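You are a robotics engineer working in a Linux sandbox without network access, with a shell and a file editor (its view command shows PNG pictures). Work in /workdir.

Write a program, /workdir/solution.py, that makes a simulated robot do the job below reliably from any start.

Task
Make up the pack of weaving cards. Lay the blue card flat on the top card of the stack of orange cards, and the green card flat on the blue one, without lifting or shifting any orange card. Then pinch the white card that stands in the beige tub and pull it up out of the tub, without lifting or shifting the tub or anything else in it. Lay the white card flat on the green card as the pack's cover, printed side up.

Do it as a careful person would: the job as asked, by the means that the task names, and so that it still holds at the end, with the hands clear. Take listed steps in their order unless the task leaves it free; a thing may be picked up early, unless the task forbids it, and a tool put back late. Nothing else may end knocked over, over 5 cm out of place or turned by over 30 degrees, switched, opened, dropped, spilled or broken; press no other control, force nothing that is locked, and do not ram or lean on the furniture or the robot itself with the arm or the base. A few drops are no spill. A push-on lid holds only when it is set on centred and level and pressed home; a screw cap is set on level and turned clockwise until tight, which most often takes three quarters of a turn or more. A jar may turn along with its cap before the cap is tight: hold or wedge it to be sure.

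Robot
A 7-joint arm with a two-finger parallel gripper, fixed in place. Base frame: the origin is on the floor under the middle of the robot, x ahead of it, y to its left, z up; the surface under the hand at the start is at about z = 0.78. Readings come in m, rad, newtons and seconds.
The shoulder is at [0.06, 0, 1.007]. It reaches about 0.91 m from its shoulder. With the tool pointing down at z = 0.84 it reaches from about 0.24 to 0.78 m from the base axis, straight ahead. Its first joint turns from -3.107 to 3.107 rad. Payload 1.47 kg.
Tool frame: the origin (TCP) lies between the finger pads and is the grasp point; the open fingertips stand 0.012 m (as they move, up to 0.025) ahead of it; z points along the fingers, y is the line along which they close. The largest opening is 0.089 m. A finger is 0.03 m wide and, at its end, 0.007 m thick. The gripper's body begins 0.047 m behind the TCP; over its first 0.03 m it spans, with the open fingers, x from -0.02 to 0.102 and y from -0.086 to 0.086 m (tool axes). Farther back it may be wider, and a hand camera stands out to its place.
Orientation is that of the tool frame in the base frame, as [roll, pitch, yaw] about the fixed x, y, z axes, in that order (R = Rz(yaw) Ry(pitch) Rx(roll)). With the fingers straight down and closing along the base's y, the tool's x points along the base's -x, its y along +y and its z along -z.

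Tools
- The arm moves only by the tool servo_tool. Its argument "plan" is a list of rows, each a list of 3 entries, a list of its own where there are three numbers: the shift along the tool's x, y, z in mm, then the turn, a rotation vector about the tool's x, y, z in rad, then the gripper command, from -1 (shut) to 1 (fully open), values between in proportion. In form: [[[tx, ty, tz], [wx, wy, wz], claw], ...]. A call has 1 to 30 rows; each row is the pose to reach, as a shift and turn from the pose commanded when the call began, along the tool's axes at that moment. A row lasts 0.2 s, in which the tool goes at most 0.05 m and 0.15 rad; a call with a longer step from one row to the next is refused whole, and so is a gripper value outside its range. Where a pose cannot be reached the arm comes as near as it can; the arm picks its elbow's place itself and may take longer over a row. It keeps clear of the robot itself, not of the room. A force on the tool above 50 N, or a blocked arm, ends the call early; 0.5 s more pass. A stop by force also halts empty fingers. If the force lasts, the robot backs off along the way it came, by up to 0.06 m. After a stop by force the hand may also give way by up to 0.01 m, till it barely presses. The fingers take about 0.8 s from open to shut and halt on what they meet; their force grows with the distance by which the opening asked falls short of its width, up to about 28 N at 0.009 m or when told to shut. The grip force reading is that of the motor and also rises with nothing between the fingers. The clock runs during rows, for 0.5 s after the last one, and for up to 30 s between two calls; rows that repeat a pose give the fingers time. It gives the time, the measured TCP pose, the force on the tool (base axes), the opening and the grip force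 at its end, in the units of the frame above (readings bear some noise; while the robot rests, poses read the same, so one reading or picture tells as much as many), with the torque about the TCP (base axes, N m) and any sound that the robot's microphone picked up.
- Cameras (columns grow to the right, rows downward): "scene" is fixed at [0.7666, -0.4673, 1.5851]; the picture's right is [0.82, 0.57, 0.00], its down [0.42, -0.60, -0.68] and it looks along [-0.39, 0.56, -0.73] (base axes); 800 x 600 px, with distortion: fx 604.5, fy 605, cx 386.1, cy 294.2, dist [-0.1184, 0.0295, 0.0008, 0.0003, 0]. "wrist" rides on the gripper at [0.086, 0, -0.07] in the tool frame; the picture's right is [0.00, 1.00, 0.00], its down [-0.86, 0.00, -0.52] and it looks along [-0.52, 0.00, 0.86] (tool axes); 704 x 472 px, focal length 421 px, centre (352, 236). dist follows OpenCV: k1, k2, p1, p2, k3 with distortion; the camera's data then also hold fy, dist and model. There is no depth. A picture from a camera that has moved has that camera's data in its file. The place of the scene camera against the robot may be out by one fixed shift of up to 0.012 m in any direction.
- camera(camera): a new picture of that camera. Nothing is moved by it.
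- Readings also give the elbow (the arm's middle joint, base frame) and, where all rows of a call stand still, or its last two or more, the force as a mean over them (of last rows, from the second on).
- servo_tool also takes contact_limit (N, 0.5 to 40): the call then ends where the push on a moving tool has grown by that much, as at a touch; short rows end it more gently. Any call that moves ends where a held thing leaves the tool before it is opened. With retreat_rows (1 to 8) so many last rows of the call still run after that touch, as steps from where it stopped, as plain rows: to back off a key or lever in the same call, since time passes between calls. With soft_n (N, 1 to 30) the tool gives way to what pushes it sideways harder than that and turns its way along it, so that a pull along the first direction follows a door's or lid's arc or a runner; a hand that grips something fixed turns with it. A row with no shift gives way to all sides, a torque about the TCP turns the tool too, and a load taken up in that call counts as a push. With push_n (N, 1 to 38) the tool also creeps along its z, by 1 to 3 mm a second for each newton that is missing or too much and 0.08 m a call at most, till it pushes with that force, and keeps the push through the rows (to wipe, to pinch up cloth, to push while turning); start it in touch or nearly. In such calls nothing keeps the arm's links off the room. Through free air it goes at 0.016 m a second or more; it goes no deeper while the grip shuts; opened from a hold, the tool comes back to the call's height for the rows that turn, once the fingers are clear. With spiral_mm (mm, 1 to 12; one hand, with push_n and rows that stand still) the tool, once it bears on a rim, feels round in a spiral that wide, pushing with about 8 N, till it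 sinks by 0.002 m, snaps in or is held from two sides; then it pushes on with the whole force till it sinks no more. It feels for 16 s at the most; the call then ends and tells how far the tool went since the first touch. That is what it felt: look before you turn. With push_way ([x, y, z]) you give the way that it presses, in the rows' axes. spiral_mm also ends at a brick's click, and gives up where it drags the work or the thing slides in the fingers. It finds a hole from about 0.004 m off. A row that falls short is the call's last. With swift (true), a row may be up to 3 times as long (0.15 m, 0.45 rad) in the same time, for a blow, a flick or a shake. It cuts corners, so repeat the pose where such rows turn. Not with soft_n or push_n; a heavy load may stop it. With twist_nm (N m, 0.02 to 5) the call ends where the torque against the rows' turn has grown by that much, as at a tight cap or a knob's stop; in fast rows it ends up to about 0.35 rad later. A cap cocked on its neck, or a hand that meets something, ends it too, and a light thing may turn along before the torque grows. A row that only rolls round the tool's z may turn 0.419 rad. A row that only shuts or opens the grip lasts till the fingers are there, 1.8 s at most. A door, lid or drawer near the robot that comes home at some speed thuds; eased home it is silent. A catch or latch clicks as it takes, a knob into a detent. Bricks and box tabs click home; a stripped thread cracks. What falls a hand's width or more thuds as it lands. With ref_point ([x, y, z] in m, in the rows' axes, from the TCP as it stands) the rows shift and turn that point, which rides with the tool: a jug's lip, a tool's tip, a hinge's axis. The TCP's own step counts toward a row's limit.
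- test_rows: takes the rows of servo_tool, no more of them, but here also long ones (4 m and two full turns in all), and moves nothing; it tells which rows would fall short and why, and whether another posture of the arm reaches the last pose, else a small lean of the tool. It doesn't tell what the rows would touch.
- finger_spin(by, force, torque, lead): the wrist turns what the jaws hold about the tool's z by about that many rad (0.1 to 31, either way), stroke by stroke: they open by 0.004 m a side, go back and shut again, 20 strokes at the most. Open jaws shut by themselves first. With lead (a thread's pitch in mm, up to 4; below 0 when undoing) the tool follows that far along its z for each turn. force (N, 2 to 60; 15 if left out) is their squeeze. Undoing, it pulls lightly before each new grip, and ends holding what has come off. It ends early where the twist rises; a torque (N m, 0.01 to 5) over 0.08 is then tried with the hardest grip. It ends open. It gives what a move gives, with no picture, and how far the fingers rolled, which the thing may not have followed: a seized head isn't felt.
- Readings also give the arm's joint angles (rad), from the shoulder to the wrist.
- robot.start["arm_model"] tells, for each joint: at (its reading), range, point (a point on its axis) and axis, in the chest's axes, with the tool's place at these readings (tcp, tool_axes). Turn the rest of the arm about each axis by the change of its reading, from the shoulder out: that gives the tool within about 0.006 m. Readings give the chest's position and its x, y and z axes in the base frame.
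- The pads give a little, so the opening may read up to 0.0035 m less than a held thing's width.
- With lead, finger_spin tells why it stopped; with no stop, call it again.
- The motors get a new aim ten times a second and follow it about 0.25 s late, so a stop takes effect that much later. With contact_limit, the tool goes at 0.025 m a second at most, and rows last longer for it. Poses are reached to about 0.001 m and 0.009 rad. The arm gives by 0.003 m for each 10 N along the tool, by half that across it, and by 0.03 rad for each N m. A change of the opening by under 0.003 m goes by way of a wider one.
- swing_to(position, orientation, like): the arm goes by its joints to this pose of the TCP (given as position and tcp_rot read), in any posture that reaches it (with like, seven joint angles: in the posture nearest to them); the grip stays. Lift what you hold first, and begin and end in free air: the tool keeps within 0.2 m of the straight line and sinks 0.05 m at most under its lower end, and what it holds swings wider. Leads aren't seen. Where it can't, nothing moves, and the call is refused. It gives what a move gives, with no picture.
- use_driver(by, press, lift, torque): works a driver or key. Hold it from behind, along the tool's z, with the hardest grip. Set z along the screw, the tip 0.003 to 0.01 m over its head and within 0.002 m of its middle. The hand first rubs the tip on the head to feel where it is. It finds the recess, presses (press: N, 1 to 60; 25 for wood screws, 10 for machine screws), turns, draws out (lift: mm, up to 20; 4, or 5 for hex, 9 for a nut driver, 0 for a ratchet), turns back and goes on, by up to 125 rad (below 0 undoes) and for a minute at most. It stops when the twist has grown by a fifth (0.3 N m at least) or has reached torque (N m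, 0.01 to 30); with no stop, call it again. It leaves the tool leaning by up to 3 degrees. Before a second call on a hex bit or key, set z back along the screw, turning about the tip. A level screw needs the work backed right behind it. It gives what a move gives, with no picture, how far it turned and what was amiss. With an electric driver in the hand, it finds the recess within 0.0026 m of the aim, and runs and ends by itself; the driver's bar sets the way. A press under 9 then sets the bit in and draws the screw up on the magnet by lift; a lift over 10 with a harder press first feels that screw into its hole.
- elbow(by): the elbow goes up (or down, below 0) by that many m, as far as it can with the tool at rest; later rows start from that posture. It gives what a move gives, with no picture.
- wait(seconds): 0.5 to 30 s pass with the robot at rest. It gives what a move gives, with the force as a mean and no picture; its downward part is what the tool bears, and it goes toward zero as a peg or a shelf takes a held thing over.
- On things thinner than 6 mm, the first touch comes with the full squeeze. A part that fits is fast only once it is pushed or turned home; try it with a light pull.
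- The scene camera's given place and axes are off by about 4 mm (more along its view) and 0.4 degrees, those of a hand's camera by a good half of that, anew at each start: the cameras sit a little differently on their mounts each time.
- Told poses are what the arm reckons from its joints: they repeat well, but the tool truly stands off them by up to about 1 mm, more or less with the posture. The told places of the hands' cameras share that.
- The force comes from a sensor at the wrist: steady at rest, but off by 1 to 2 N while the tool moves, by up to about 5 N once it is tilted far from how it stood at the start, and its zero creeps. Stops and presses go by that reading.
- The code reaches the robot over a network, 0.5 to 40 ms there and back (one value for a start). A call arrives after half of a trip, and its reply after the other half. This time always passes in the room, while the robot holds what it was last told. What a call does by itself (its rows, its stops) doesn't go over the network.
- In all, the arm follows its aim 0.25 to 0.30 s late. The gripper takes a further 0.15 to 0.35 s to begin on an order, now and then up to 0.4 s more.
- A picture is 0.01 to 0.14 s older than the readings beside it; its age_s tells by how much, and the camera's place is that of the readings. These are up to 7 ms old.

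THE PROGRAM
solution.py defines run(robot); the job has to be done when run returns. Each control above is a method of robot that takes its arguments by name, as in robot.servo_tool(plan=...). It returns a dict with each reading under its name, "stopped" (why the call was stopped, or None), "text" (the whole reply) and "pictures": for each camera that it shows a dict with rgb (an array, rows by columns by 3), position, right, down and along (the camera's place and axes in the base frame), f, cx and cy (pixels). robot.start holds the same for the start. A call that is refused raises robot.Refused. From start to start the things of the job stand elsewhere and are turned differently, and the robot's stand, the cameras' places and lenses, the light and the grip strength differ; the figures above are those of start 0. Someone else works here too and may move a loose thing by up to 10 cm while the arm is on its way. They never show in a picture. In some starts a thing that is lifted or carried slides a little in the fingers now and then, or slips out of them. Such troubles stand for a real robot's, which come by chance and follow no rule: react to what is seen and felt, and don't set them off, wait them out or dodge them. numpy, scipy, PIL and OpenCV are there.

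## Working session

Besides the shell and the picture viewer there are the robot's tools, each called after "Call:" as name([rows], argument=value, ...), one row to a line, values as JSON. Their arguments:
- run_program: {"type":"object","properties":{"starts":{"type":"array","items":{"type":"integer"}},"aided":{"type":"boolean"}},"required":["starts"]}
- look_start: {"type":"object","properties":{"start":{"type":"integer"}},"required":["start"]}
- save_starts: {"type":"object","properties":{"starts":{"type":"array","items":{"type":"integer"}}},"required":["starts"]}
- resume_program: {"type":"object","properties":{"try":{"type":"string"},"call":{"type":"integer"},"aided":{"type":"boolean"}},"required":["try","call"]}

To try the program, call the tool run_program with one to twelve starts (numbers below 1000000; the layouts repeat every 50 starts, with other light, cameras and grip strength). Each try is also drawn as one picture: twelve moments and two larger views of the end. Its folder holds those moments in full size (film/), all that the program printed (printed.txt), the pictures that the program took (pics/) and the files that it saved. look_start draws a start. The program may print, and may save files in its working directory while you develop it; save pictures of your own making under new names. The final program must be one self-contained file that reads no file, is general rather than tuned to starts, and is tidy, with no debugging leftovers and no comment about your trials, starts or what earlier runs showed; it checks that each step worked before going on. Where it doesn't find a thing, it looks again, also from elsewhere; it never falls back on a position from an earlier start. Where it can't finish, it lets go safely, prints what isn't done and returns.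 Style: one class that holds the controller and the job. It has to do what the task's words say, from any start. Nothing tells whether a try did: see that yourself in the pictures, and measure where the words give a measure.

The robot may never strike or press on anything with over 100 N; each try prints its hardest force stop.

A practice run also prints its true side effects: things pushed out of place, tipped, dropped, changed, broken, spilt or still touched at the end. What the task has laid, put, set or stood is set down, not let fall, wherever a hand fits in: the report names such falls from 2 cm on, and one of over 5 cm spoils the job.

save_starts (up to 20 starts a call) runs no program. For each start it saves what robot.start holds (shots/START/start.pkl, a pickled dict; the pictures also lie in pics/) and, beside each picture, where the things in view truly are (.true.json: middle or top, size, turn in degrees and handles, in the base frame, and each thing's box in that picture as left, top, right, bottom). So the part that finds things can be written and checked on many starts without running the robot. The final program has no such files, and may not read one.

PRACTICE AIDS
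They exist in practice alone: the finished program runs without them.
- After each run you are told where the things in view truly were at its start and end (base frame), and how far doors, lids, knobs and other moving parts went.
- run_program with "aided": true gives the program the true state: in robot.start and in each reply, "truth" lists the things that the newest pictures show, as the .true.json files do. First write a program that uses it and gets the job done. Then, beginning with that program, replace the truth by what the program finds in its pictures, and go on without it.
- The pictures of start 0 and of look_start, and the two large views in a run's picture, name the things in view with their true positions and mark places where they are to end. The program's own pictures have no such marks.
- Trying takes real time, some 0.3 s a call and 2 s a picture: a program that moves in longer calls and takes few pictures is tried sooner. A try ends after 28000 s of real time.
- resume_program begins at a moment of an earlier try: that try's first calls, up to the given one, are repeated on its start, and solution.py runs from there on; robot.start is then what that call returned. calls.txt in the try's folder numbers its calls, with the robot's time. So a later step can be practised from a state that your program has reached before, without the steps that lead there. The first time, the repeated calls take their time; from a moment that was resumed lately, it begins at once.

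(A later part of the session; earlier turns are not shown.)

```bash
cd /workdir && cmp solution.py dev/clean_066.py && sed -n 420,850p solution.py
```

```text
    """All that may be this card lying at a height, as (frame, quality)."""
    if name == "white":
        guesses = pale_shapes(picture, height, rectangle(COVER, 0.003, 30), np.radians(np.arange(0, 180, 4)))
    else:
        guesses = coloured_patches(picture, name, height)
    return [fit_card(picture, name, guess, freedom) for guess in guesses]


def find_edge(pictures, guess, reach, length, turn, cell):
    """The table's edge near a guess, whose x axis points onto the table, and its contrast.

    Lines on the floor shift between viewpoints; only the edge stays put.
    """
    across = np.arange(-reach - 8 * cell, reach + 8.5 * cell, cell)
    along = np.arange(-length, length, 2 * cell)
    a, b = np.meshgrid(across, along, indexing="ij")
    best = (0.0, guess, 0.0)
    for heading in np.arange(-turn, turn + 1e-9, cell / length):
        frame = guess @ pose(heading=heading)
        points = apply(frame, np.stack([a, b, 0 * a], -1))
        scores = []
        for picture in pictures:
            pixels = project(picture, points)
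            seen = cv2.erode(sample(picture["free"], pixels), np.ones((9, 25))) > 0.5
            step = ndimage.gaussian_filter1d(cv2.blur(sample(picture["colour"], pixels), (25, 1)), 1.2, 0, 1)
            step = np.linalg.norm(step, axis=2)
            scores.append(np.log((np.sum(np.log1p(step) * seen, 1) + 15) / (seen.sum(1) + 30)))
        score = np.exp(np.mean(scores, 0))
        peak = 8 + np.argmax(score[8:-8])
        if score[peak] > best[0]:
            low, top, high = score[peak - 1:peak + 2]
            fine = np.clip((high - low) / max(2 * (2 * top - low - high), 1e-6), -1, 1)
            best = (top, frame @ pose((across[peak] + fine * cell, 0, 0)), top / np.median(score))
    return best[1:]


def find_tubs(picture, height):
    """Pale rings of the tub's size at the height of its rim, as (frame, quality)."""
    rim = circle(TUB_RADIUS)
    fits = [fit_outline(picture, guess, rim, FLAT, (5, 3, 2)) for guess in pale_shapes(picture, height, rim, [0])]
    return [(frame, quality * boldness(picture, frame, rim)) for frame, quality in fits]


def edge_on(picture, card):
    """Whether a card is seen too nearly edge-on for its place to be trusted."""
    sight = card[:3, 3] - picture["position"]
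    return abs(sight @ card[:3, 2]) < 0.25 * np.linalg.norm(sight)


def find_standing_cover(picture, tub):
    """The white card leaning on the rim of the tub; its x axis runs down to its foot."""
    chord = np.sqrt((TUB_RADIUS - 0.0045) ** 2 - (COVER[1] / 2) ** 2)
    guesses = [pose(tub[:3, 3] - chord * unit(heading), heading, pitch)
               @ pose(((TUB_HEIGHT - 0.01) / np.sin(pitch) - COVER[0] / 2, 0, 0))
               for heading in np.radians(np.arange(0, 360, 5)) for pitch in np.radians([48, 54, 60, 66])]
    outline = rectangle(COVER, 0.003)
    return best_along(picture, best_fit(picture, guesses, outline, ANY, 5), outline, ANY)


def refit_standing_cover(picture, cover):
    """The standing white card in a close picture of its face: first its sides, then its top edge."""
    outline, freedom = rectangle(COVER, 0.003), (0.01, 0.01, 0.01, 0.05, 0.1, 0.05)
    guesses = [cover @ pose((along - COVER[0] / 2, aside, out), 0, pitch) @ pose((COVER[0] / 2, 0, 0))
               for along in np.arange(-0.012, 0.013, 0.004) for aside in (-0.005, 0, 0.005)
               for out in (-0.008, 0, 0.008) for pitch in np.radians([-6, 0, 6])]
    return best_along(picture, best_fit(picture, guesses, outline, freedom, 10), outline, freedom)


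def find_held_card(picture, name, card, size):
    """The card in the fingers, where it may have slid out and drooped."""
    outline, tint = rectangle(size, 0.007), tint_of(picture, name)
    unmoved = fit_outline(picture, card, outline, PINCHED, (8, 4, 3, 2), tint)
    if unmoved[1] > 0.95:
        return unmoved
    guesses = [card @ pose((along - size[0] / 2, 0, -down), 0, pitch) @ pose((size[0] / 2, 0, 0))
               for along in np.arange(-0.004, 0.021, 0.004) for down in (-0.004, 0, 0.004, 0.008)
               for pitch in np.radians(np.arange(-10, 41, 5))]
    slid = best_fit(picture, guesses, outline, PINCHED, 10, tint)
    return slid if slid[1] > unmoved[1] + 0.12 else unmoved


def shows_print(picture, cover):
    """Whether the white card's red rule is on the side in view."""
    along, across = np.meshgrid(np.linspace(-0.05, 0.02, 30), np.arange(-0.033, 0.033, 0.00025), indexing="ij")
    profile = sample(picture["colour"], project(picture, apply(cover, np.stack([along, across, 0 * along], -1))))
    redness = np.log(profile[..., 0].mean(0) + 4) - np.log(profile[..., 1].mean(0) + 4)
    redness -= ndimage.median_filter(redness, 25)
    return redness[np.abs(np.abs(across[0]) - COVER_RULE) < 0.003].max() > 0.03


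def bare_wood(picture, points):
    """Which points of the table's plane have the colour that most of the picture has."""
    pixels = project(picture, points)
    seen = sample(picture["free"], pixels) > 0.5
    tints = np.stack([sample(cv2.GaussianBlur(layer, (0, 0), 2.5), pixels)
                      for layer in (picture["red"], picture["blue"], np.log(picture["light"]))], -1)
    return seen & np.all(np.abs(tints - np.median(tints[seen], 0)) < (0.085, 0.11, 0.6), -1)


# ---------------------------------------------------------------- planning

CELL = 0.01
GRID = np.stack(np.meshgrid(np.arange(0.1, 0.95, CELL), np.arange(-0.7, 0.8, CELL), indexing="ij"), -1)


def distance_from(point):
    return np.linalg.norm(GRID - point[:2], axis=-1)


def values_under(values, card, size):
    """The grid's values at points all over a card."""
    cells = (patch(card, size)[..., :2] - GRID[0, 0]) / CELL
    return sample(np.float32(values), cells[..., ::-1])


def crowding(distance, wanted):
    """A cost that grows steeply where a distance is less than wanted."""
    return (np.maximum(wanted - distance, 0) / 0.01) ** 2


def cheapest_route(start, cost, end_cost):
    """The points of the grid's cheapest way from start to wherever it is cheapest to end."""
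    index = np.arange(cost.size).reshape(cost.shape)
    tails, heads, weights = [], [], []
    for i, j in ((1, 0), (0, 1), (1, 1), (1, -1), (2, 1), (2, -1), (1, 2), (1, -2)):
        tail, head = index[2:-2, 2:-2].ravel(), np.roll(index, (-i, -j), (0, 1))[2:-2, 2:-2].ravel()
        tails.append(tail)
        heads.append(head)
        weights.append(np.hypot(i, j) * CELL * (cost.flat[tail] + cost.flat[head]) / 2)
    graph = sparse.csr_matrix((np.concatenate(weights), (np.concatenate(tails), np.concatenate(heads))),
                              (cost.size, cost.size))
    total, before = dijkstra(graph, False, np.argmin(distance_from(start)), return_predecessors=True)
    cells = [np.argmin(total + end_cost.ravel())]
    while before[cells[-1]] >= 0:
        cells.append(before[cells[-1]])
    return GRID.reshape(-1, 2)[cells[::-1]]


def length_of(points):
    return np.linalg.norm(np.diff(points, axis=0), axis=1).sum()


def resampled(points, step, limit=np.inf):
    """Evenly spaced points along a polyline, from its start and for limit at most."""
    reached = np.r_[0, np.cumsum(np.linalg.norm(np.diff(points, axis=0), axis=1))]
    length = min(reached[-1], limit)
    stations = np.linspace(0, length, max(int(np.ceil(length / step - 1e-6)), 1) + 1)
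    return np.stack([np.interp(stations, reached, column) for column in np.transpose(points)], -1)


# ----------------------------------------------------------- the hand's poses

DOWN = pose(roll=np.pi)


def hand(position, heading=0.0, lean=0.0):
    """The tool pointing down and leaning to a heading, with the camera on that side."""
    return pose(position, heading, -lean) @ DOWN


def hand_heading(tool):
    return heading_of(tool @ DOWN)


def bearing(position):
    """The direction of a place from the shoulder."""
    return np.arctan2(position[1], position[0] - SHOULDER[0])


def twist_of(tool):
    """How far the wrist is turned from having the camera on its far side."""
    return wrap(hand_heading(tool) - bearing(tool[:3, 3]))


def within_reach(tool):
    """The pose, leaned about the TCP if it is too far or too near for the arm as it is."""
    outward = pose(tool[:3, 3], bearing(tool[:3, 3]))
    for lean in sorted(0.02 * np.arange(-15, 35), key=abs):
        leaned = outward @ pose(pitch=-lean) @ np.linalg.inv(outward) @ tool
        wrist = apply(leaned, (0, 0, -WRIST_BEHIND)) - WRIST_OFFSET * outward[:3, 0]
        if ARM_FOLDED < np.linalg.norm(wrist - SHOULDER) < ARM_LENGTH:
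            break
    return leaned


def pinch_pose(card, along, lean, opening, deeper=0.0):
    """The tool whose fingertips cross a card's plane at its sides, along from its middle."""
    return card @ hand((along, 0, 0), 0, lean) @ pose((-deeper, 0, -tip_ahead(opening)))


def lowest_fingertip(tool, opening, short=0.0):
    return apply(tool, [(x, y, tip_ahead(opening) - short) for y in (-opening / 2, opening / 2)
                        for x in (-FINGER_HALF_WIDTH, FINGER_HALF_WIDTH)])[:, 2].min()


def squared(card, heading, period):
    """The same card with its frame turned to lie nearest a heading, and its size in that frame."""
    frame, size = card
    turns = int(round((wrap(heading - heading_of(frame)) - wrap(heading - heading_of(frame), period)) / (np.pi / 2)))
    return frame @ pose(heading=turns * np.pi / 2), size[::-1] if turns % 2 else size


class Setback(Exception):
    """A step has not worked; the card is to be found again."""


class Stuck(Exception):
    """The job cannot go on."""


class PackMaker:
    """Controls the arm and makes up the pack."""

    def __init__(self, robot):
        self.robot = robot
        self.read(robot.start)
        self.asked = FULL_OPENING
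        self.camera = np.linalg.inv(self.tool) @ camera_pose(robot.start["pictures"]["wrist"])
        self.calibrated = False
        self.cast = np.zeros(2, np.float32)
        self.table = TABLE_HEIGHT
        self.table_felt = False
        self.edge = self.tub = self.pack = self.clearance = None
        self.loose = {}
        self.held = None
        self.top = "orange"
        self.to_lay = ["blue", "green", "white"]

    # ------------------------------------------------------------ controller

    def read(self, reply):
        self.tool = pose(reply["position"], *reply["tcp_rot"][::-1])
        self.opening = reply["grip_width"]
        self.force = np.array(reply["contact_force"])
        self.joints = reply["joint angles"]
        return reply

    def send(self, poses, **options):
        """Runs through tool poses, a row each; returns why it stopped early, if it did."""
        claw = float(np.clip(2 * self.asked / FULL_OPENING - 1, -1, 1))
        origin = self.tool
        for first in range(0, len(poses), 30):
            steps = [np.linalg.inv(origin) @ goal for goal in poses[first:first + 30]]
            plan = [[(1000 * step[:3, 3]).tolist(), Rotation.from_matrix(step[:3, :3]).as_rotvec().tolist(), claw]
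                    for step in steps]
            reply = self.read(self.robot.servo_tool(plan=plan, **options))
            if reply["stopped"]:
                return reply["stopped"]
            origin = origin @ steps[-1]
        return None

    def between(self, start, end, step):
        """Poses from start to end that don't take the wrist through its stop."""
        first, last = hand_heading(start), hand_heading(end)
        turn = wrap(last - first)
        if abs(turn) > 0.5:
            twist = wrap(twist_of(start) + self.joints[6]) - self.joints[6]
            turn = twist_of(end) - twist + bearing(end[:3, 3]) - bearing(start[:3, 3])
        lean = [Rotation.from_matrix((pose(heading=-h) @ tool)[:3, :3]) for h, tool in ((first, start), (last, end))]
        change = (lean[0].inv() * lean[1]).as_rotvec()
        shift = end[:3, 3] - start[:3, 3]
        count = max(np.linalg.norm(shift) / step, (abs(turn) + np.linalg.norm(change)) / 0.13, 1)
        poses = []
        for part in np.linspace(0, 1, int(np.ceil(count)) + 1)[1:]:
            goal = pose(start[:3, 3] + part * shift, first + part * turn)
            goal[:3, :3] = goal[:3, :3] @ (lean[0] * Rotation.from_rotvec(part * change)).as_matrix()
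            poses.append(goal)
        return poses

    def move(self, *goals, step=0.04, opening=None):
        """Moves through free air, and makes sure that it has arrived."""
        if opening is not None:
            self.asked = opening
        poses = []
        for goal in goals:
            poses += self.between(poses[-1] if poses else self.tool, goal, step)
        stopped = self.send(poses)
        if stopped and "left the tool" in stopped:
            if self.held is not None:
                raise Setback("the card has left the fingers")
            stopped = self.send(self.between(self.tool, goals[-1], step))
        miss = np.linalg.inv(goals[-1]) @ self.tool
        if stopped or np.linalg.norm(miss[:3, 3]) > 0.008 or Rotation.from_matrix(miss[:3, :3]).magnitude() > 0.08:
            raise Setback(f"the hand has not arrived ({stopped or 'out of reach'})")

    def feel(self, goal, limit=4.0):
        """Moves gently; returns whether something was touched on the way."""
        return self.send(self.between(self.tool, goal, 0.004), contact_limit=limit) is not None

    def bear_down(self, poses, force):
        """Runs through poses while pressing straight down."""
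        return self.send(poses, push_n=force, push_way=(-self.tool[2, :3]).tolist())

    def grip(self, opening):
        self.asked = opening
        self.send([self.tool] * 3)

    def raised(self, tool, height):
        """The pose lifted, if need be, to a height over the table."""
        return within_reach(shifted(tool, (0, 0, max(self.table + height - tool[2, 3], 0))))

    def swing(self, goal):
        """Goes high over a pose in the plain posture, elbow up, in which the arm's readings are truest."""
        goal = self.raised(goal, SWING_HEIGHT)
        if self.tool[2, 3] < self.table + SWING_HEIGHT - 0.01:
            self.send(self.between(self.tool, self.raised(self.tool, SWING_HEIGHT), 0.04))
        plain = [float(bearing(goal[:3, 3])), 0, 0, 2, 0, 1, float(-twist_of(goal))]
        try:
            self.read(self.robot.swing_to(position=goal[:3, 3].tolist(), like=plain,
                                          orientation=Rotation.from_matrix(goal[:3, :3]).as_euler("xyz").tolist()))
        except self.robot.Refused:
            self.move(goal)

    def travel(self, goal, opening=None):
        """Moves to a pose by a way that passes over everything on the table."""
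        distance = apart(goal, self.tool)
        turn = abs(wrap(hand_heading(goal) - hand_heading(self.tool)))
        if distance > 0.2 or turn > 1.0 or abs(self.joints[2]) > 1.2:
            self.swing(goal)
        else:
            height = LOOK_HEIGHT if distance < 0.04 else SAFE_HEIGHT
            try:
                self.move(self.raised(self.tool, height), self.raised(goal, height))
            except Setback:
                self.swing(goal)
        self.move(within_reach(goal), opening=opening)

    def look(self):
        """A wrist picture, with the camera's place corrected by where it sees the fingers."""
        picture = self.robot.camera(camera="wrist")["pictures"]["wrist"]
        if not self.calibrated:
            seeming, quality = fit_outline(prepared(picture), self.tool, finger_outline(self.opening),
                                           (0.005, 0.005, 0.005, 0.004, 0.004, 0.004), (24, 12, 5, 3, 2))
            if quality > 0.8:
                self.camera, self.calibrated = np.linalg.inv(seeming) @ camera_pose(picture), True
        camera = zip(("right", "down", "along", "position"), (self.tool @ self.camera)[:3].T)
        return balanced(prepared(dict(picture, **dict(camera)), self.tool, self.opening), self.cast)

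    def viewpoint(self, place, height, heading=0.0):
        """The pose that aims the camera at a place on the table, as steeply as the arm has room for."""
        upright = np.arctan2(-self.camera[0, 2], self.camera[2, 2])
        for lean in np.linspace(upright, 0, 11):
            tool = hand((0, 0, 0), heading, lean)
            camera = tool @ self.camera
            tool[:3, 3] = np.r_[place[:2], self.table] + camera[:3, 2] * height / camera[2, 2] - camera[:3, 3]
            if np.linalg.norm((apply(tool, (0, 0, -WRIST_BEHIND)) - SHOULDER)[:2]) > 0.31:
                break
        return tool

    def look_down(self, place, height, heading=0.0):
        self.travel(self.viewpoint(place, height, heading), FULL_OPENING)
        return self.look()

    # --------------------------------------------------------- finding things

    def survey(self):
        """Finds the table's edge, the cards, the stack, the tub and the bare parts of the table."""
        pictures = [self.look_down(spot, SURVEY_HEIGHT) for spot in VIEWPOINTS[:4]]
        cast = colour_cast(pictures)
        self.cast, pictures = self.cast + cast, [balanced(picture, cast) for picture in pictures]
        seen = {name: [] for name in ("blue", "green", "orange", "tub")}
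        for index, spot in enumerate(VIEWPOINTS):
            if index == len(pictures):
                pictures.append(self.look_down(spot, SURVEY_HEIGHT))
            for name in ("blue", "green"):
                seen[name] += find_cards(pictures[index], name, self.table + CARD_THICKNESS)
            seen["orange"] += find_cards(pictures[index], "orange", self.table + 0.01)
            seen["tub"] += find_tubs(pictures[index], self.table + TUB_HEIGHT)
            found = {name: best_of(sightings, 0.55) for name, sightings in seen.items()}
            if index + 1 == len(pictures) and all(frame is not None for frame in found.values()):
                break
        else:
            raise Stuck("not found: " + ", ".join(name for name, frame in found.items() if frame is None))
        self.tub, self.pack = found.pop("tub"), found.pop("orange")
        self.loose = found
        self.edge, contrast = find_edge(pictures, pose((0.28, 0.1, self.table)), 0.15, 0.6, 0.05, 0.0015)
        if contrast < 1.5:
            raise Stuck("the table's edge was not found")
        points = np.dstack([GRID, np.full(GRID.shape[:2], self.table)])
        bare = np.any([bare_wood(picture, points) for picture in pictures], 0)
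        bare |= (self.inset(points) < 0.015) | (distance_from(self.tub[:3, 3]) < 0.11)
        for card in self.loose.values():
            bare |= np.abs(apply(np.linalg.inv(card), points)).max(-1) < max(CARD) / 2 + 0.008
        self.clearance = CELL * ndimage.distance_transform_edt(bare)

    def inset(self, points):
        """How far points lie inside the table's edge."""
        return (points - self.edge[:3, 3]) @ self.edge[:3, 0]

    def measure_edge(self, pictures, place):
        """Refines the table's edge beside a place."""
        guess = shifted(self.edge, self.edge[:3, 1] * ((place - self.edge[:3, 3]) @ self.edge[:3, 1]))
        guess[2, 3] = self.table
        edge, contrast = find_edge(pictures, guess, 0.005, 0.13, 0.007, 0.0004)
        if contrast > 1.5:
            self.edge = edge

    def room_for(self, name):
        """How far the grid's points lie from clutter and from the other loose cards."""
        others = [distance_from(card[:3, 3]) - max(CARD) / 2 for key, card in self.loose.items() if key != name]
        return np.min([self.clearance, *others], 0)

    def overlap(self, name, card):
        """The share of a card that lies on clutter."""
        return np.mean(values_under(self.clearance, card, size_of(name)) < CELL / 2)

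    def lies_on_something(self, name):
        """Whether much of a loose card lies on another one or on the things round the pack."""
        card = self.loose[name]
        on_card = any(apart(card, other) < 0.045 for key, other in self.loose.items() if key != name)
        return on_card or (apart(card, self.pack) < 0.25 and self.overlap(name, card) > 0.25)

    def look_at_pack(self, height):
        heading = heading_of(self.pack)
        return self.look_down(self.pack[:3, 3] - 0.02 * unit(heading), height, heading)

    def near_pack(self, picture, name, radius, freedom):
        """All that may be this card at the pack's height and within a radius of its place."""
        return [(card, quality) for card, quality in find_cards(picture, name, self.pack[2, 3], freedom)
                if apart(card, self.pack) < radius and abs((card - self.pack)[2, 3]) < 0.006]

    def sight_pack(self, picture):
        """Takes the pack's place from its top card; returns whether that lies uncovered."""
        top = best_of(self.near_pack(picture, self.top, 0.12, LEVEL), 0.65)
        if top is not None:
            self.pack = squared((top, CARD), heading_of(self.pack), np.pi / 2)[0]
        return top is not None

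    def loose_cards(self, picture, name):
        """All that may be this card on the table; other pale things have been there from the start."""
        return [(card, quality) for card, quality in find_cards(picture, name, self.table + CARD_THICKNESS)
```

```bash
cd /workdir && sed -n 850,1270p solution.py
```

```text
        return [(card, quality) for card, quality in find_cards(picture, name, self.table + CARD_THICKNESS)
                if name != "white" or (self.overlap(name, card) < 0.6 and quality > 0.45)]

    def inspect(self, name, near):
        """Looks closely at a loose card, with the hand placed for pressing on it."""
        for least in (0.7, 0.7, 0.55):
            place = np.r_[near[:2, 3], self.table + (0.2 if name == "white" else LOOK_HEIGHT)]
            goal = hand(place, self.pressing_heading(place[None], 0.0))
            if np.linalg.norm((goal - self.tool)[:3, 3]) > 0.02:
                self.travel(self.raised(goal, SAFE_HEIGHT) if apart(near, self.tub) < 0.11 else goal, STANCE)
            picture = self.look()
            sightings = self.loose_cards(picture, name)
            card, near = best_of(sightings, least), best_of(sightings, 0.12)
            if card is not None:
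                for other in self.loose.keys() - {name}:
                    self.loose[other] = best_of(self.loose_cards(picture, other), 0.7, self.loose[other])
                self.loose[name] = card
                return picture
            if near is None:
                break
        return None

    def locate(self, name):
        """Finds a loose card where it was last seen, or else anywhere on the table."""
        last = self.loose[name]
        for spot in [None, np.clip(last[:2, 3], (0.38, -0.4), (0.68, 0.55)), *VIEWPOINTS]:
            hint = last if spot is None else best_of(self.loose_cards(self.look_down(spot, SURVEY_HEIGHT), name), 0.4)
            picture = None if hint is None else self.inspect(name, hint)
            if picture is not None:
                return picture
        raise Setback("it is nowhere to be seen")

    def locate_tub(self, heading):
        """Finds the tub where it was last seen, or else anywhere; returns a picture from over it."""
        for spot in [None, self.tub[:2, 3], *VIEWPOINTS]:
            hint = self.tub if spot is None else best_of(
                find_tubs(self.look_down(spot, SURVEY_HEIGHT), self.table + TUB_HEIGHT), 0.4)
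            for _ in range(2 if hint is not None else 0):
                picture = self.look_down(hint[:3, 3], 0.32, heading)
                tub = best_of(find_tubs(picture, self.table + TUB_HEIGHT), 0.4)
                if tub is None:
                    break
                centred, self.tub, hint = apart(tub, hint) < 0.025, tub, tub
                if centred:
                    return picture
        raise Setback("the tub is nowhere to be seen")

    # ------------------------------------------- sliding a card to the edge

    def pressing_heading(self, places, turn, choices=None):
        """The heading for a stroke that keeps the hand off the tub, the robot and its wrist stop."""
        places = places[:, :2]

        def cost(heading):
            headings = heading + np.linspace(0, turn, len(places))
            ahead = np.stack([np.cos(headings), np.sin(headings)], -1)
            to_tub = self.tub[:2, 3] - places
            x, y = np.sum(to_tub * ahead, 1), to_tub[:, 1] * ahead[:, 0] - to_tub[:, 0] * ahead[:, 1]
            gap = np.hypot(x - np.clip(x, -0.04, 0.105), np.maximum(np.abs(y) - 0.06, 0)).min() - TUB_REACH
            twist = np.abs(wrap(headings - bearing(places.T))).max()
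            camera = np.linalg.norm(places + 0.1 * ahead - SHOULDER[:2], axis=1).min()
            return (crowding(gap, 0.035) + crowding(camera, 0.19) + 100 * (twist > 2.7)
                    + 0.3 * twist ** 2 + 0.3 * abs(wrap(heading - hand_heading(self.tool))))

        return min(choices or hand_heading(self.tool) + np.radians(np.arange(0, 360, 10)), key=cost)

    def route_to_edge(self, name):
        """A free way for a card to a stretch of the edge where the leaning hand has room."""
        card = self.loose[name][:3, 3]
        radius = np.linalg.norm(size_of(name)) / 2
        inset = self.inset(np.dstack([GRID, np.full(GRID.shape[:2], self.table)]))
        others = sum(crowding(distance_from(other[:3, 3]), radius + 0.06)
                     for key, other in self.loose.items() if key != name)
        reach = np.linalg.norm(GRID, axis=-1)
        cost = (1 + others + 3 * crowding(distance_from(self.tub[:3, 3]), 0.15) + 3 * crowding(reach, 0.29)
                + crowding(self.clearance, radius + 0.015) + crowding(inset, 0.04) + 3 * crowding(-reach, -0.74))
        behind = self.tub[:3, 3] + 0.075 * self.edge[:3, 0]
        berth = (others + 3 * crowding(distance_from(behind), 0.2) + crowding(self.clearance, 0.1)
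                 + 3 * crowding(np.abs(GRID[..., 1]), 0.32) + 3 * crowding(-np.abs(GRID[..., 1]), -0.6))
        end_cost = 0.05 * berth + 0.3 * distance_from(self.pack[:3, 3]) + 1e6 * (np.abs(inset - 0.04) > 0.0051)
        return cheapest_route(card, cost, end_cost)

    def press(self, stance, force):
        """Sets the fingertips down from a pose, gently, until they press with a force."""
        hover = self.raised(stance, 0.05)
        gap = lowest_fingertip(hover, STANCE) - self.table - CARD_THICKNESS
        hover[2, 3] += (0.004 if self.table_felt else 0.015) - gap
        self.move(self.raised(hover, LOOK_HEIGHT), shifted(hover, (0, 0, 0.015)), opening=STANCE)
        if self.feel(hover) and self.table_felt:
            raise Setback("something stands in the fingers' way")
        for _ in range(3):
            if self.bear_down([self.tool] * 8, force):
                break
            if self.force[2] > force / 2:
                return
        raise Setback("the fingers have found no hold on the card")

    def stroke(self, name, places, turn, stance, force):
        """Slides and turns a card under the fingertips, which come down on it in a stance.

        If the card has been moved away meanwhile, they only lift again. The
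        first upright press on a card also tells the table's height.
        """
        self.press(stance, force)
        picture = self.look()
        if agreement(picture, name, self.loose[name]) > (0.6 if name == "white" else 0.75):
            if tilt_of(self.tool @ DOWN) < 0.03 and not self.table_felt:
                self.table = self.tool[2, 3] - tip_ahead(self.opening) - CARD_THICKNESS
                self.table_felt = True
            motions = [pose((*place, 0), angle) @ pose((*-places[0], 0))
                       for place, angle in zip(places[1:], np.linspace(0, turn, len(places))[1:])]
            self.bear_down([motion @ self.tool for motion in motions], force)
            self.loose[name] = motions[-1] @ self.loose[name]
        self.send(self.between(self.tool, shifted(self.tool, (0, 0, 0.012)), 0.003))
        self.move(self.raised(self.tool, LOOK_HEIGHT))

    def draw_off(self, name, route):
        """Draws a card away from what it may lie on; the tilted fingertips press beside its leading rim alone."""
        places = resampled([self.loose[name][:2, 3], *route[3:], route[-1]], 0.004, 0.06)
        way = places[-1] - places[0]
        card, size = squared((self.loose[name], size_of(name)), np.arctan2(way[1], way[0]), np.pi / 2)
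        rim, outward = card @ pose((size[0] / 2, 0, 0), 0, RIM_TILT), heading_of(card)
        heading = self.pressing_heading(places + (rim - card)[:2, 3], 0.0, (outward, outward + np.pi))
        stance = rim @ hand((-RIM_INSET - FINGER_HALF_WIDTH, 0, tip_ahead(STANCE)), heading - outward)
        self.stroke(name, places, 0.0, stance, RIM_FORCE)

    def slide_to_edge(self, name):
        """Slides a card until it lies square to the table's edge and overhangs it."""
        period = np.pi if name == "white" else np.pi / 2
        wanted = COVER_INSET if name == "white" else CARD_INSET
        pictures = []
        for _ in range(24):
            picture = self.locate(name)
            pictures.append(without(picture, self.loose[name], size_of(name)))
            if self.lies_on_something(name):
                raise Stuck(f"the {name} card lies on other things, which sliding it would drag along")
            middle = self.loose[name][:3, 3]
            if self.inset(middle) < 0.06 and abs(middle[1]) > 0.27:
                self.measure_edge(pictures[-2:], middle)
            inset, inward = self.inset(middle), self.edge[:2, 0]
            skew = wrap(heading_of(self.edge) - heading_of(self.loose[name]), period)
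            route = self.route_to_edge(name)
            in_berth = inset < 0.06 and abs((route[-1] - middle[:2]) @ self.edge[:2, 1]) < 0.025
            if in_berth and abs(skew) < np.radians(3) and abs(inset - wanted) < 0.0025:
                return
            if inset > 0.1 and values_under(self.room_for(name), self.loose[name], size_of(name)).min() < 0.018:
                self.draw_off(name, route)
                continue
            route = np.array([middle[:2]] if in_berth else [middle[:2], *route[2:-1], route[-1]])
            end = route[-1] + inward * (wanted - self.inset(np.r_[route[-1], self.table]))
            spare = abs(skew) * TURNING_RUN - length_of([*route, end])
            if abs(skew) > np.radians(2) and spare > 0:
                route = np.array([*route, route[-1] + inward * (spare / 2 + 0.003)])
            places = resampled([*route, end], 0.004, 0.12)
            most = length_of(places) / TURNING_RUN
            turn = np.clip(skew / TURN_FOLLOWED, -most, most)
            grasps = places + 0.008 * inward * (self.inset(np.r_[places[-1], self.table]) < 0.03)
            stance = hand((*grasps[0], self.table), self.pressing_heading(grasps, turn))
            self.stroke(name, places, turn, stance, PRESS_FORCE)
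        raise Setback("the card does not come to the edge")

    # ------------------------------------------------------- picking and laying

    def pinch(self, card, size):
        """Closes on a card's two sides, and makes sure that it is between the fingers."""
        self.grip(size[1] - SQUEEZE)
        if abs(self.opening - size[1]) > 0.0035:
            raise Setback("the fingers have missed it")
        self.held = (np.linalg.inv(self.tool) @ card, size)

    def holding(self):
        return self.held is not None and self.opening > self.held[1][1] - 0.0045

    def check_hold(self, name):
        """Sees how the card sits in the fingers; returns the picture."""
        seat, size = self.held
        picture = self.look()
        if not self.holding():
            raise Setback("it is not in the fingers")
        card, quality = find_held_card(picture, name, self.tool @ seat, size)
        if quality < 0.65:
            raise Setback("its place in the fingers is unclear")
        self.held = (np.linalg.inv(self.tool) @ card, size)
        return picture

    def holding_at(self, card):
        """The tool pose that puts the held card into this frame."""
        return card @ np.linalg.inv(self.held[0])

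    def take_from_edge(self, name):
        period = np.pi if name == "white" else np.pi / 2
        card, size = squared((self.loose[name], size_of(name)), heading_of(self.edge), period)
        opening = min(size[1] + 0.016, FULL_OPENING)
        beside = apply(card, [(0, s * (opening / 2 + 0.008), 0) for s in (1, -1)])
        goal = pinch_pose(card, -self.inset(beside).max() - EDGE_GAP, CARD_LEAN, size[1], 0.004)
        self.swing(goal)
        self.move(self.raised(goal, LOOK_HEIGHT), opening=opening)
        self.move(shifted(goal, (0, 0, 0.05)))
        seen, quality = fit_card(self.look(), name, self.loose[name], LYING)
        if quality < 0.6 or apart(seen, card) > 0.005:
            raise Setback("it has moved")
        goal, card = (shifted(frame, (seen - card)[:3, 3]) for frame in (goal, card))
        self.move(shifted(goal, (0, 0, 0.018)))
        if self.feel(goal):
            raise Setback("the fingers have met the table")
        self.pinch(card, size)
        self.move(shifted(self.tool, (0, 0, 0.018)), step=0.005)
        inside = shifted(card, 0.04 * self.edge[:3, 0] + (0, 0, CARRY_HEIGHT))
        self.move(self.holding_at(inside), step=0.015)
        if card[1, 3] < max(self.tub[1, 3], 0) + 0.1:
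            self.line_up()

    def tub_grasp(self, cover):
        """The deepest pinch on the standing white card that stays over the rim, and whether it does."""
        for depth in np.arange(0.024, 0.006, -0.001):
            goal = pinch_pose(cover, depth - COVER[0] / 2, COVER_LEAN, COVER[1])
            if lowest_fingertip(goal, COVER[1]) > self.table + TUB_HEIGHT + 0.0025:
                return goal, True
        return goal, False

    def close_in(self, cover):
        """Brings the open fingers over the standing white card; returns that card, if it is seen from there."""
        goal, _ = self.tub_grasp(cover)
        self.swing(goal)
        for _ in range(3):
            self.travel(shifted(goal, (0, 0, 0.045)), FULL_OPENING)
            picture = self.look()
            cover, quality = refit_standing_cover(picture, cover)
            if quality < 0.75 or not shows_print(picture, cover):
                return None
            aimed, (goal, _) = goal, self.tub_grasp(cover)
            if np.linalg.norm((goal - aimed)[:3, 3]) < 0.005:
                break
        return cover

    def hover_over_tub(self):
        """Looks into the tub from one side after another, and closes in on the white card if it is there."""
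        for heading in (0.0, -np.pi / 2, np.pi / 2):
            picture = self.locate_tub(heading)
            cover, quality = find_standing_cover(picture, self.tub)
            cover = self.close_in(cover) if quality > 0.6 and not edge_on(picture, cover) else None
            if cover is not None:
                return cover
        return None

    def take_from_tub(self, cover):
        goal, over_rim = self.tub_grasp(cover)
        if not over_rim:
            raise Setback("too little of it stands over the rim")
        self.move(shifted(goal, (0, 0, 0.025)))
        if self.feel(goal, 3.0):
            raise Setback("the fingers have met the tub")
        self.pinch(cover, COVER)
        self.move(shifted(self.tool, (0, 0, 0.02)), step=0.005)
        self.move(shifted(self.tool, (0, 0, 0.095)), step=0.015)
        self.check_hold("white")
        self.line_up()

    def line_up(self):
        """Takes a held card, over everything, to where it faces the pack from short of the chart."""
        self.swing(hand(self.pack[:3, 3] - 0.32 * self.pack[:3, 0], heading_of(self.pack), CARD_LEAN / 2))

    def carry(self, name):
        """Brings the held card over the pack: low, clear of the tub, and over as little clutter as may be."""
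        heading = heading_of(self.pack)
        height = COVER_CARRY_HEIGHT if name == "white" else CARRY_HEIGHT
        start = (self.tool @ self.held[0])[:3, 3]
        high = start[2] > self.table + TUB_HEIGHT
        behind, room = self.tub[:3, 3] + 0.04 * unit(heading), 0.2
        aside = np.abs((GRID - self.pack[:2, 3]) @ self.pack[:2, 1])
        cost = 1 + np.clip((0.07 - self.room_for(name)) / 0.03, 0, 1) * (1 + aside / 0.02)
        if not high:
            cost += 3 * crowding(distance_from(behind), room)
        route = cheapest_route(start, cost, 1e3 * distance_from(self.pack[:3, 3]))
        places = resampled([start[:2], *route[2:-2], self.pack[:2, 3]], 0.024)[1:]
        # Where the hand lines up with the arm, a dip keeps the wrist bent so that it doesn't flip.
        dips = CARRY_DIP * np.interp(heading - bearing(places.T), (-0.15, -0.03, 0.15, 0.35), (0, 1, 1, 0))
        goals = [self.holding_at(pose((*place, self.table + height), heading, dip * (name != "white")))
                 for place, dip in zip(places, dips)]
        if high:
            blocked = np.flatnonzero(np.linalg.norm(places[:-1] - behind[:2], axis=1) < room)
            goals = goals[blocked[-1] + 1 if len(blocked) else 0:]
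            goals.insert(0, self.raised(goals[0], self.tool[2, 3] - self.table))
        self.move(*goals, step=0.03)
        self.check_hold(name)

    def laying_pose(self):
        """The tool that rests the held card's front on the pack, with the hand clear of the pack."""
        straddles = self.held[1][1] > max(CARD) + 0.01
        floor = self.table + 0.004 if straddles else self.pack[2, 3] + 0.0005
        for dip in np.radians(np.arange(0, 12.1 if straddles else 18.1, 0.5)):
            card = self.pack @ pose((CARD[0] / 2, 0, CARD_THICKNESS + 0.0007), 0, dip) @ pose((-CARD[0] / 2, 0, 0))
            goal = self.holding_at(card)
            lacking = floor - lowest_fingertip(goal, self.opening, 0 if straddles else 0.002)
            if lacking < 0 and tilt_of(goal @ DOWN) < GREATEST_LEAN:
                break
        return shifted(goal, (0, 0, max(lacking, 0)))

    def set_down(self, name):
        self.move(shifted(self.laying_pose(), (0, 0, 0.012)), step=0.02)
        self.check_hold(name)
        goal = self.laying_pose()
        self.feel(goal, 2.5)
        self.release(name)

    def release(self, name):
        """Opens the fingers, notes where the card is likely to lie, and draws the hand up."""
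        seat, size = self.held
        card = self.tool @ seat
        self.loose[name] = pose((*card[:2, 3], self.table + CARD_THICKNESS), heading_of(card))
        self.held = None
        self.grip(min(size[1] + 0.014, FULL_OPENING))
        self.send(self.between(self.tool, shifted(self.tool, (0, 0, 0.025)), 0.008))

    def recover(self, name):
        """Frees the hand after a setback; a card that it still holds is taken up for a new approach."""
        if self.held is not None:
            self.grip(self.asked)
            if not self.holding():
                self.release(name)
        self.send(self.between(self.tool, self.raised(self.tool, SAFE_HEIGHT), 0.02))
        if self.held is not None:
            self.line_up()

    def fetch(self, name):
        cover = self.hover_over_tub() if name == "white" else None
        if cover is not None:
            self.take_from_tub(cover)
        elif name in self.loose:
            self.slide_to_edge(name)
            self.take_from_edge(name)
        else:
            raise Setback("it is not to be seen in the tub")

    def is_laid(self, name):
        """Whether the card, if it was let go near the pack, is seen to cover the one before it."""
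        if self.held is not None or name not in self.loose or apart(self.loose[name], self.pack) > 0.12:
            return False
        picture = self.look_at_pack(0.24 if name == "white" else 0.18)
        if self.sight_pack(picture):
            return False
        sightings = self.near_pack(picture, name, 0.035, LYING)
        if name == "white":
            card = best_of([(card, quality) for card, quality in sightings if shows_print(picture, card)], 0.8)
        else:
            card = best_of(sightings, 0.45)    # slivers of the card beneath blur its sides
        if card is not None and apart(card, self.pack) > GREATEST_OFFSET:
            raise Stuck(f"the {name} card lies off the pack's middle")
        return card is not None

    def lay(self, name):
        """Puts one card on the pack, finding it again as often as it gets away."""
        for attempt in range(ATTEMPTS):
            try:
                if attempt:
                    self.recover(name)
                if self.is_laid(name):
                    return
                if self.held is None:
                    self.fetch(name)
                self.check_hold(name)
                self.carry(name)
                self.set_down(name)
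                if self.is_laid(name):
                    return
                raise Setback("it is not to be seen on the pack")
            except Setback as setback:
                print(f"The {name} card: {setback}.")
        raise Stuck(f"the {name} card could not be laid")

    # ------------------------------------------------------------------ the job

    def measure_stack(self):
        """Takes the top orange card's place from close by, with its x axis pointing away from the robot."""
        for _ in range(3):
            self.pack = squared((self.pack, CARD), bearing(self.pack[:3, 3]) / 2, np.pi / 2)[0]
            if self.sight_pack(self.look_at_pack(0.18)):
                return
            self.survey()
        raise Stuck("the orange stack is not to be seen from close by")

    def make_up(self):
        self.survey()
        self.measure_stack()
        while self.to_lay:
            self.lay(self.to_lay[0])
            self.top = self.to_lay.pop(0)
            del self.loose[self.top]
            self.pack = shifted(self.pack, (0, 0, CARD_THICKNESS))

    def withdraw(self):
        """Puts a card that it still holds down on the barest part of the table, and raises the hand."""
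        if self.holding():
            points = np.dstack([GRID, np.full(GRID.shape[:2], self.table)])
            room = np.minimum.reduce([self.clearance, self.inset(points), distance_from(self.tub[:3, 3]) - 0.15,
                                      0.7 - distance_from(np.zeros(2)), distance_from(np.zeros(2)) - 0.35])
            goal = self.holding_at(pose(points[np.unravel_index(np.argmax(room), room.shape)]))
            self.travel(shifted(goal, (0, 0, 0.04)))
            self.feel(goal)
        if self.held is not None:
            self.release(self.to_lay[0])
        self.send(self.between(self.tool, self.raised(self.tool, SAFE_HEIGHT), 0.03))

    def run(self):
        for stage in (self.make_up, self.withdraw):
            try:
                stage()
            except (Stuck, Setback, self.robot.Refused) as reason:
                print(f"Stopped: {reason}.")
        if self.to_lay:
            print(f"Not done: the pack lacks the {', the '.join(self.to_lay)} card.")
        else:
            print("The pack is made up: blue, green and the white cover.")


def run(robot):
    PackMaker(robot).run()
```

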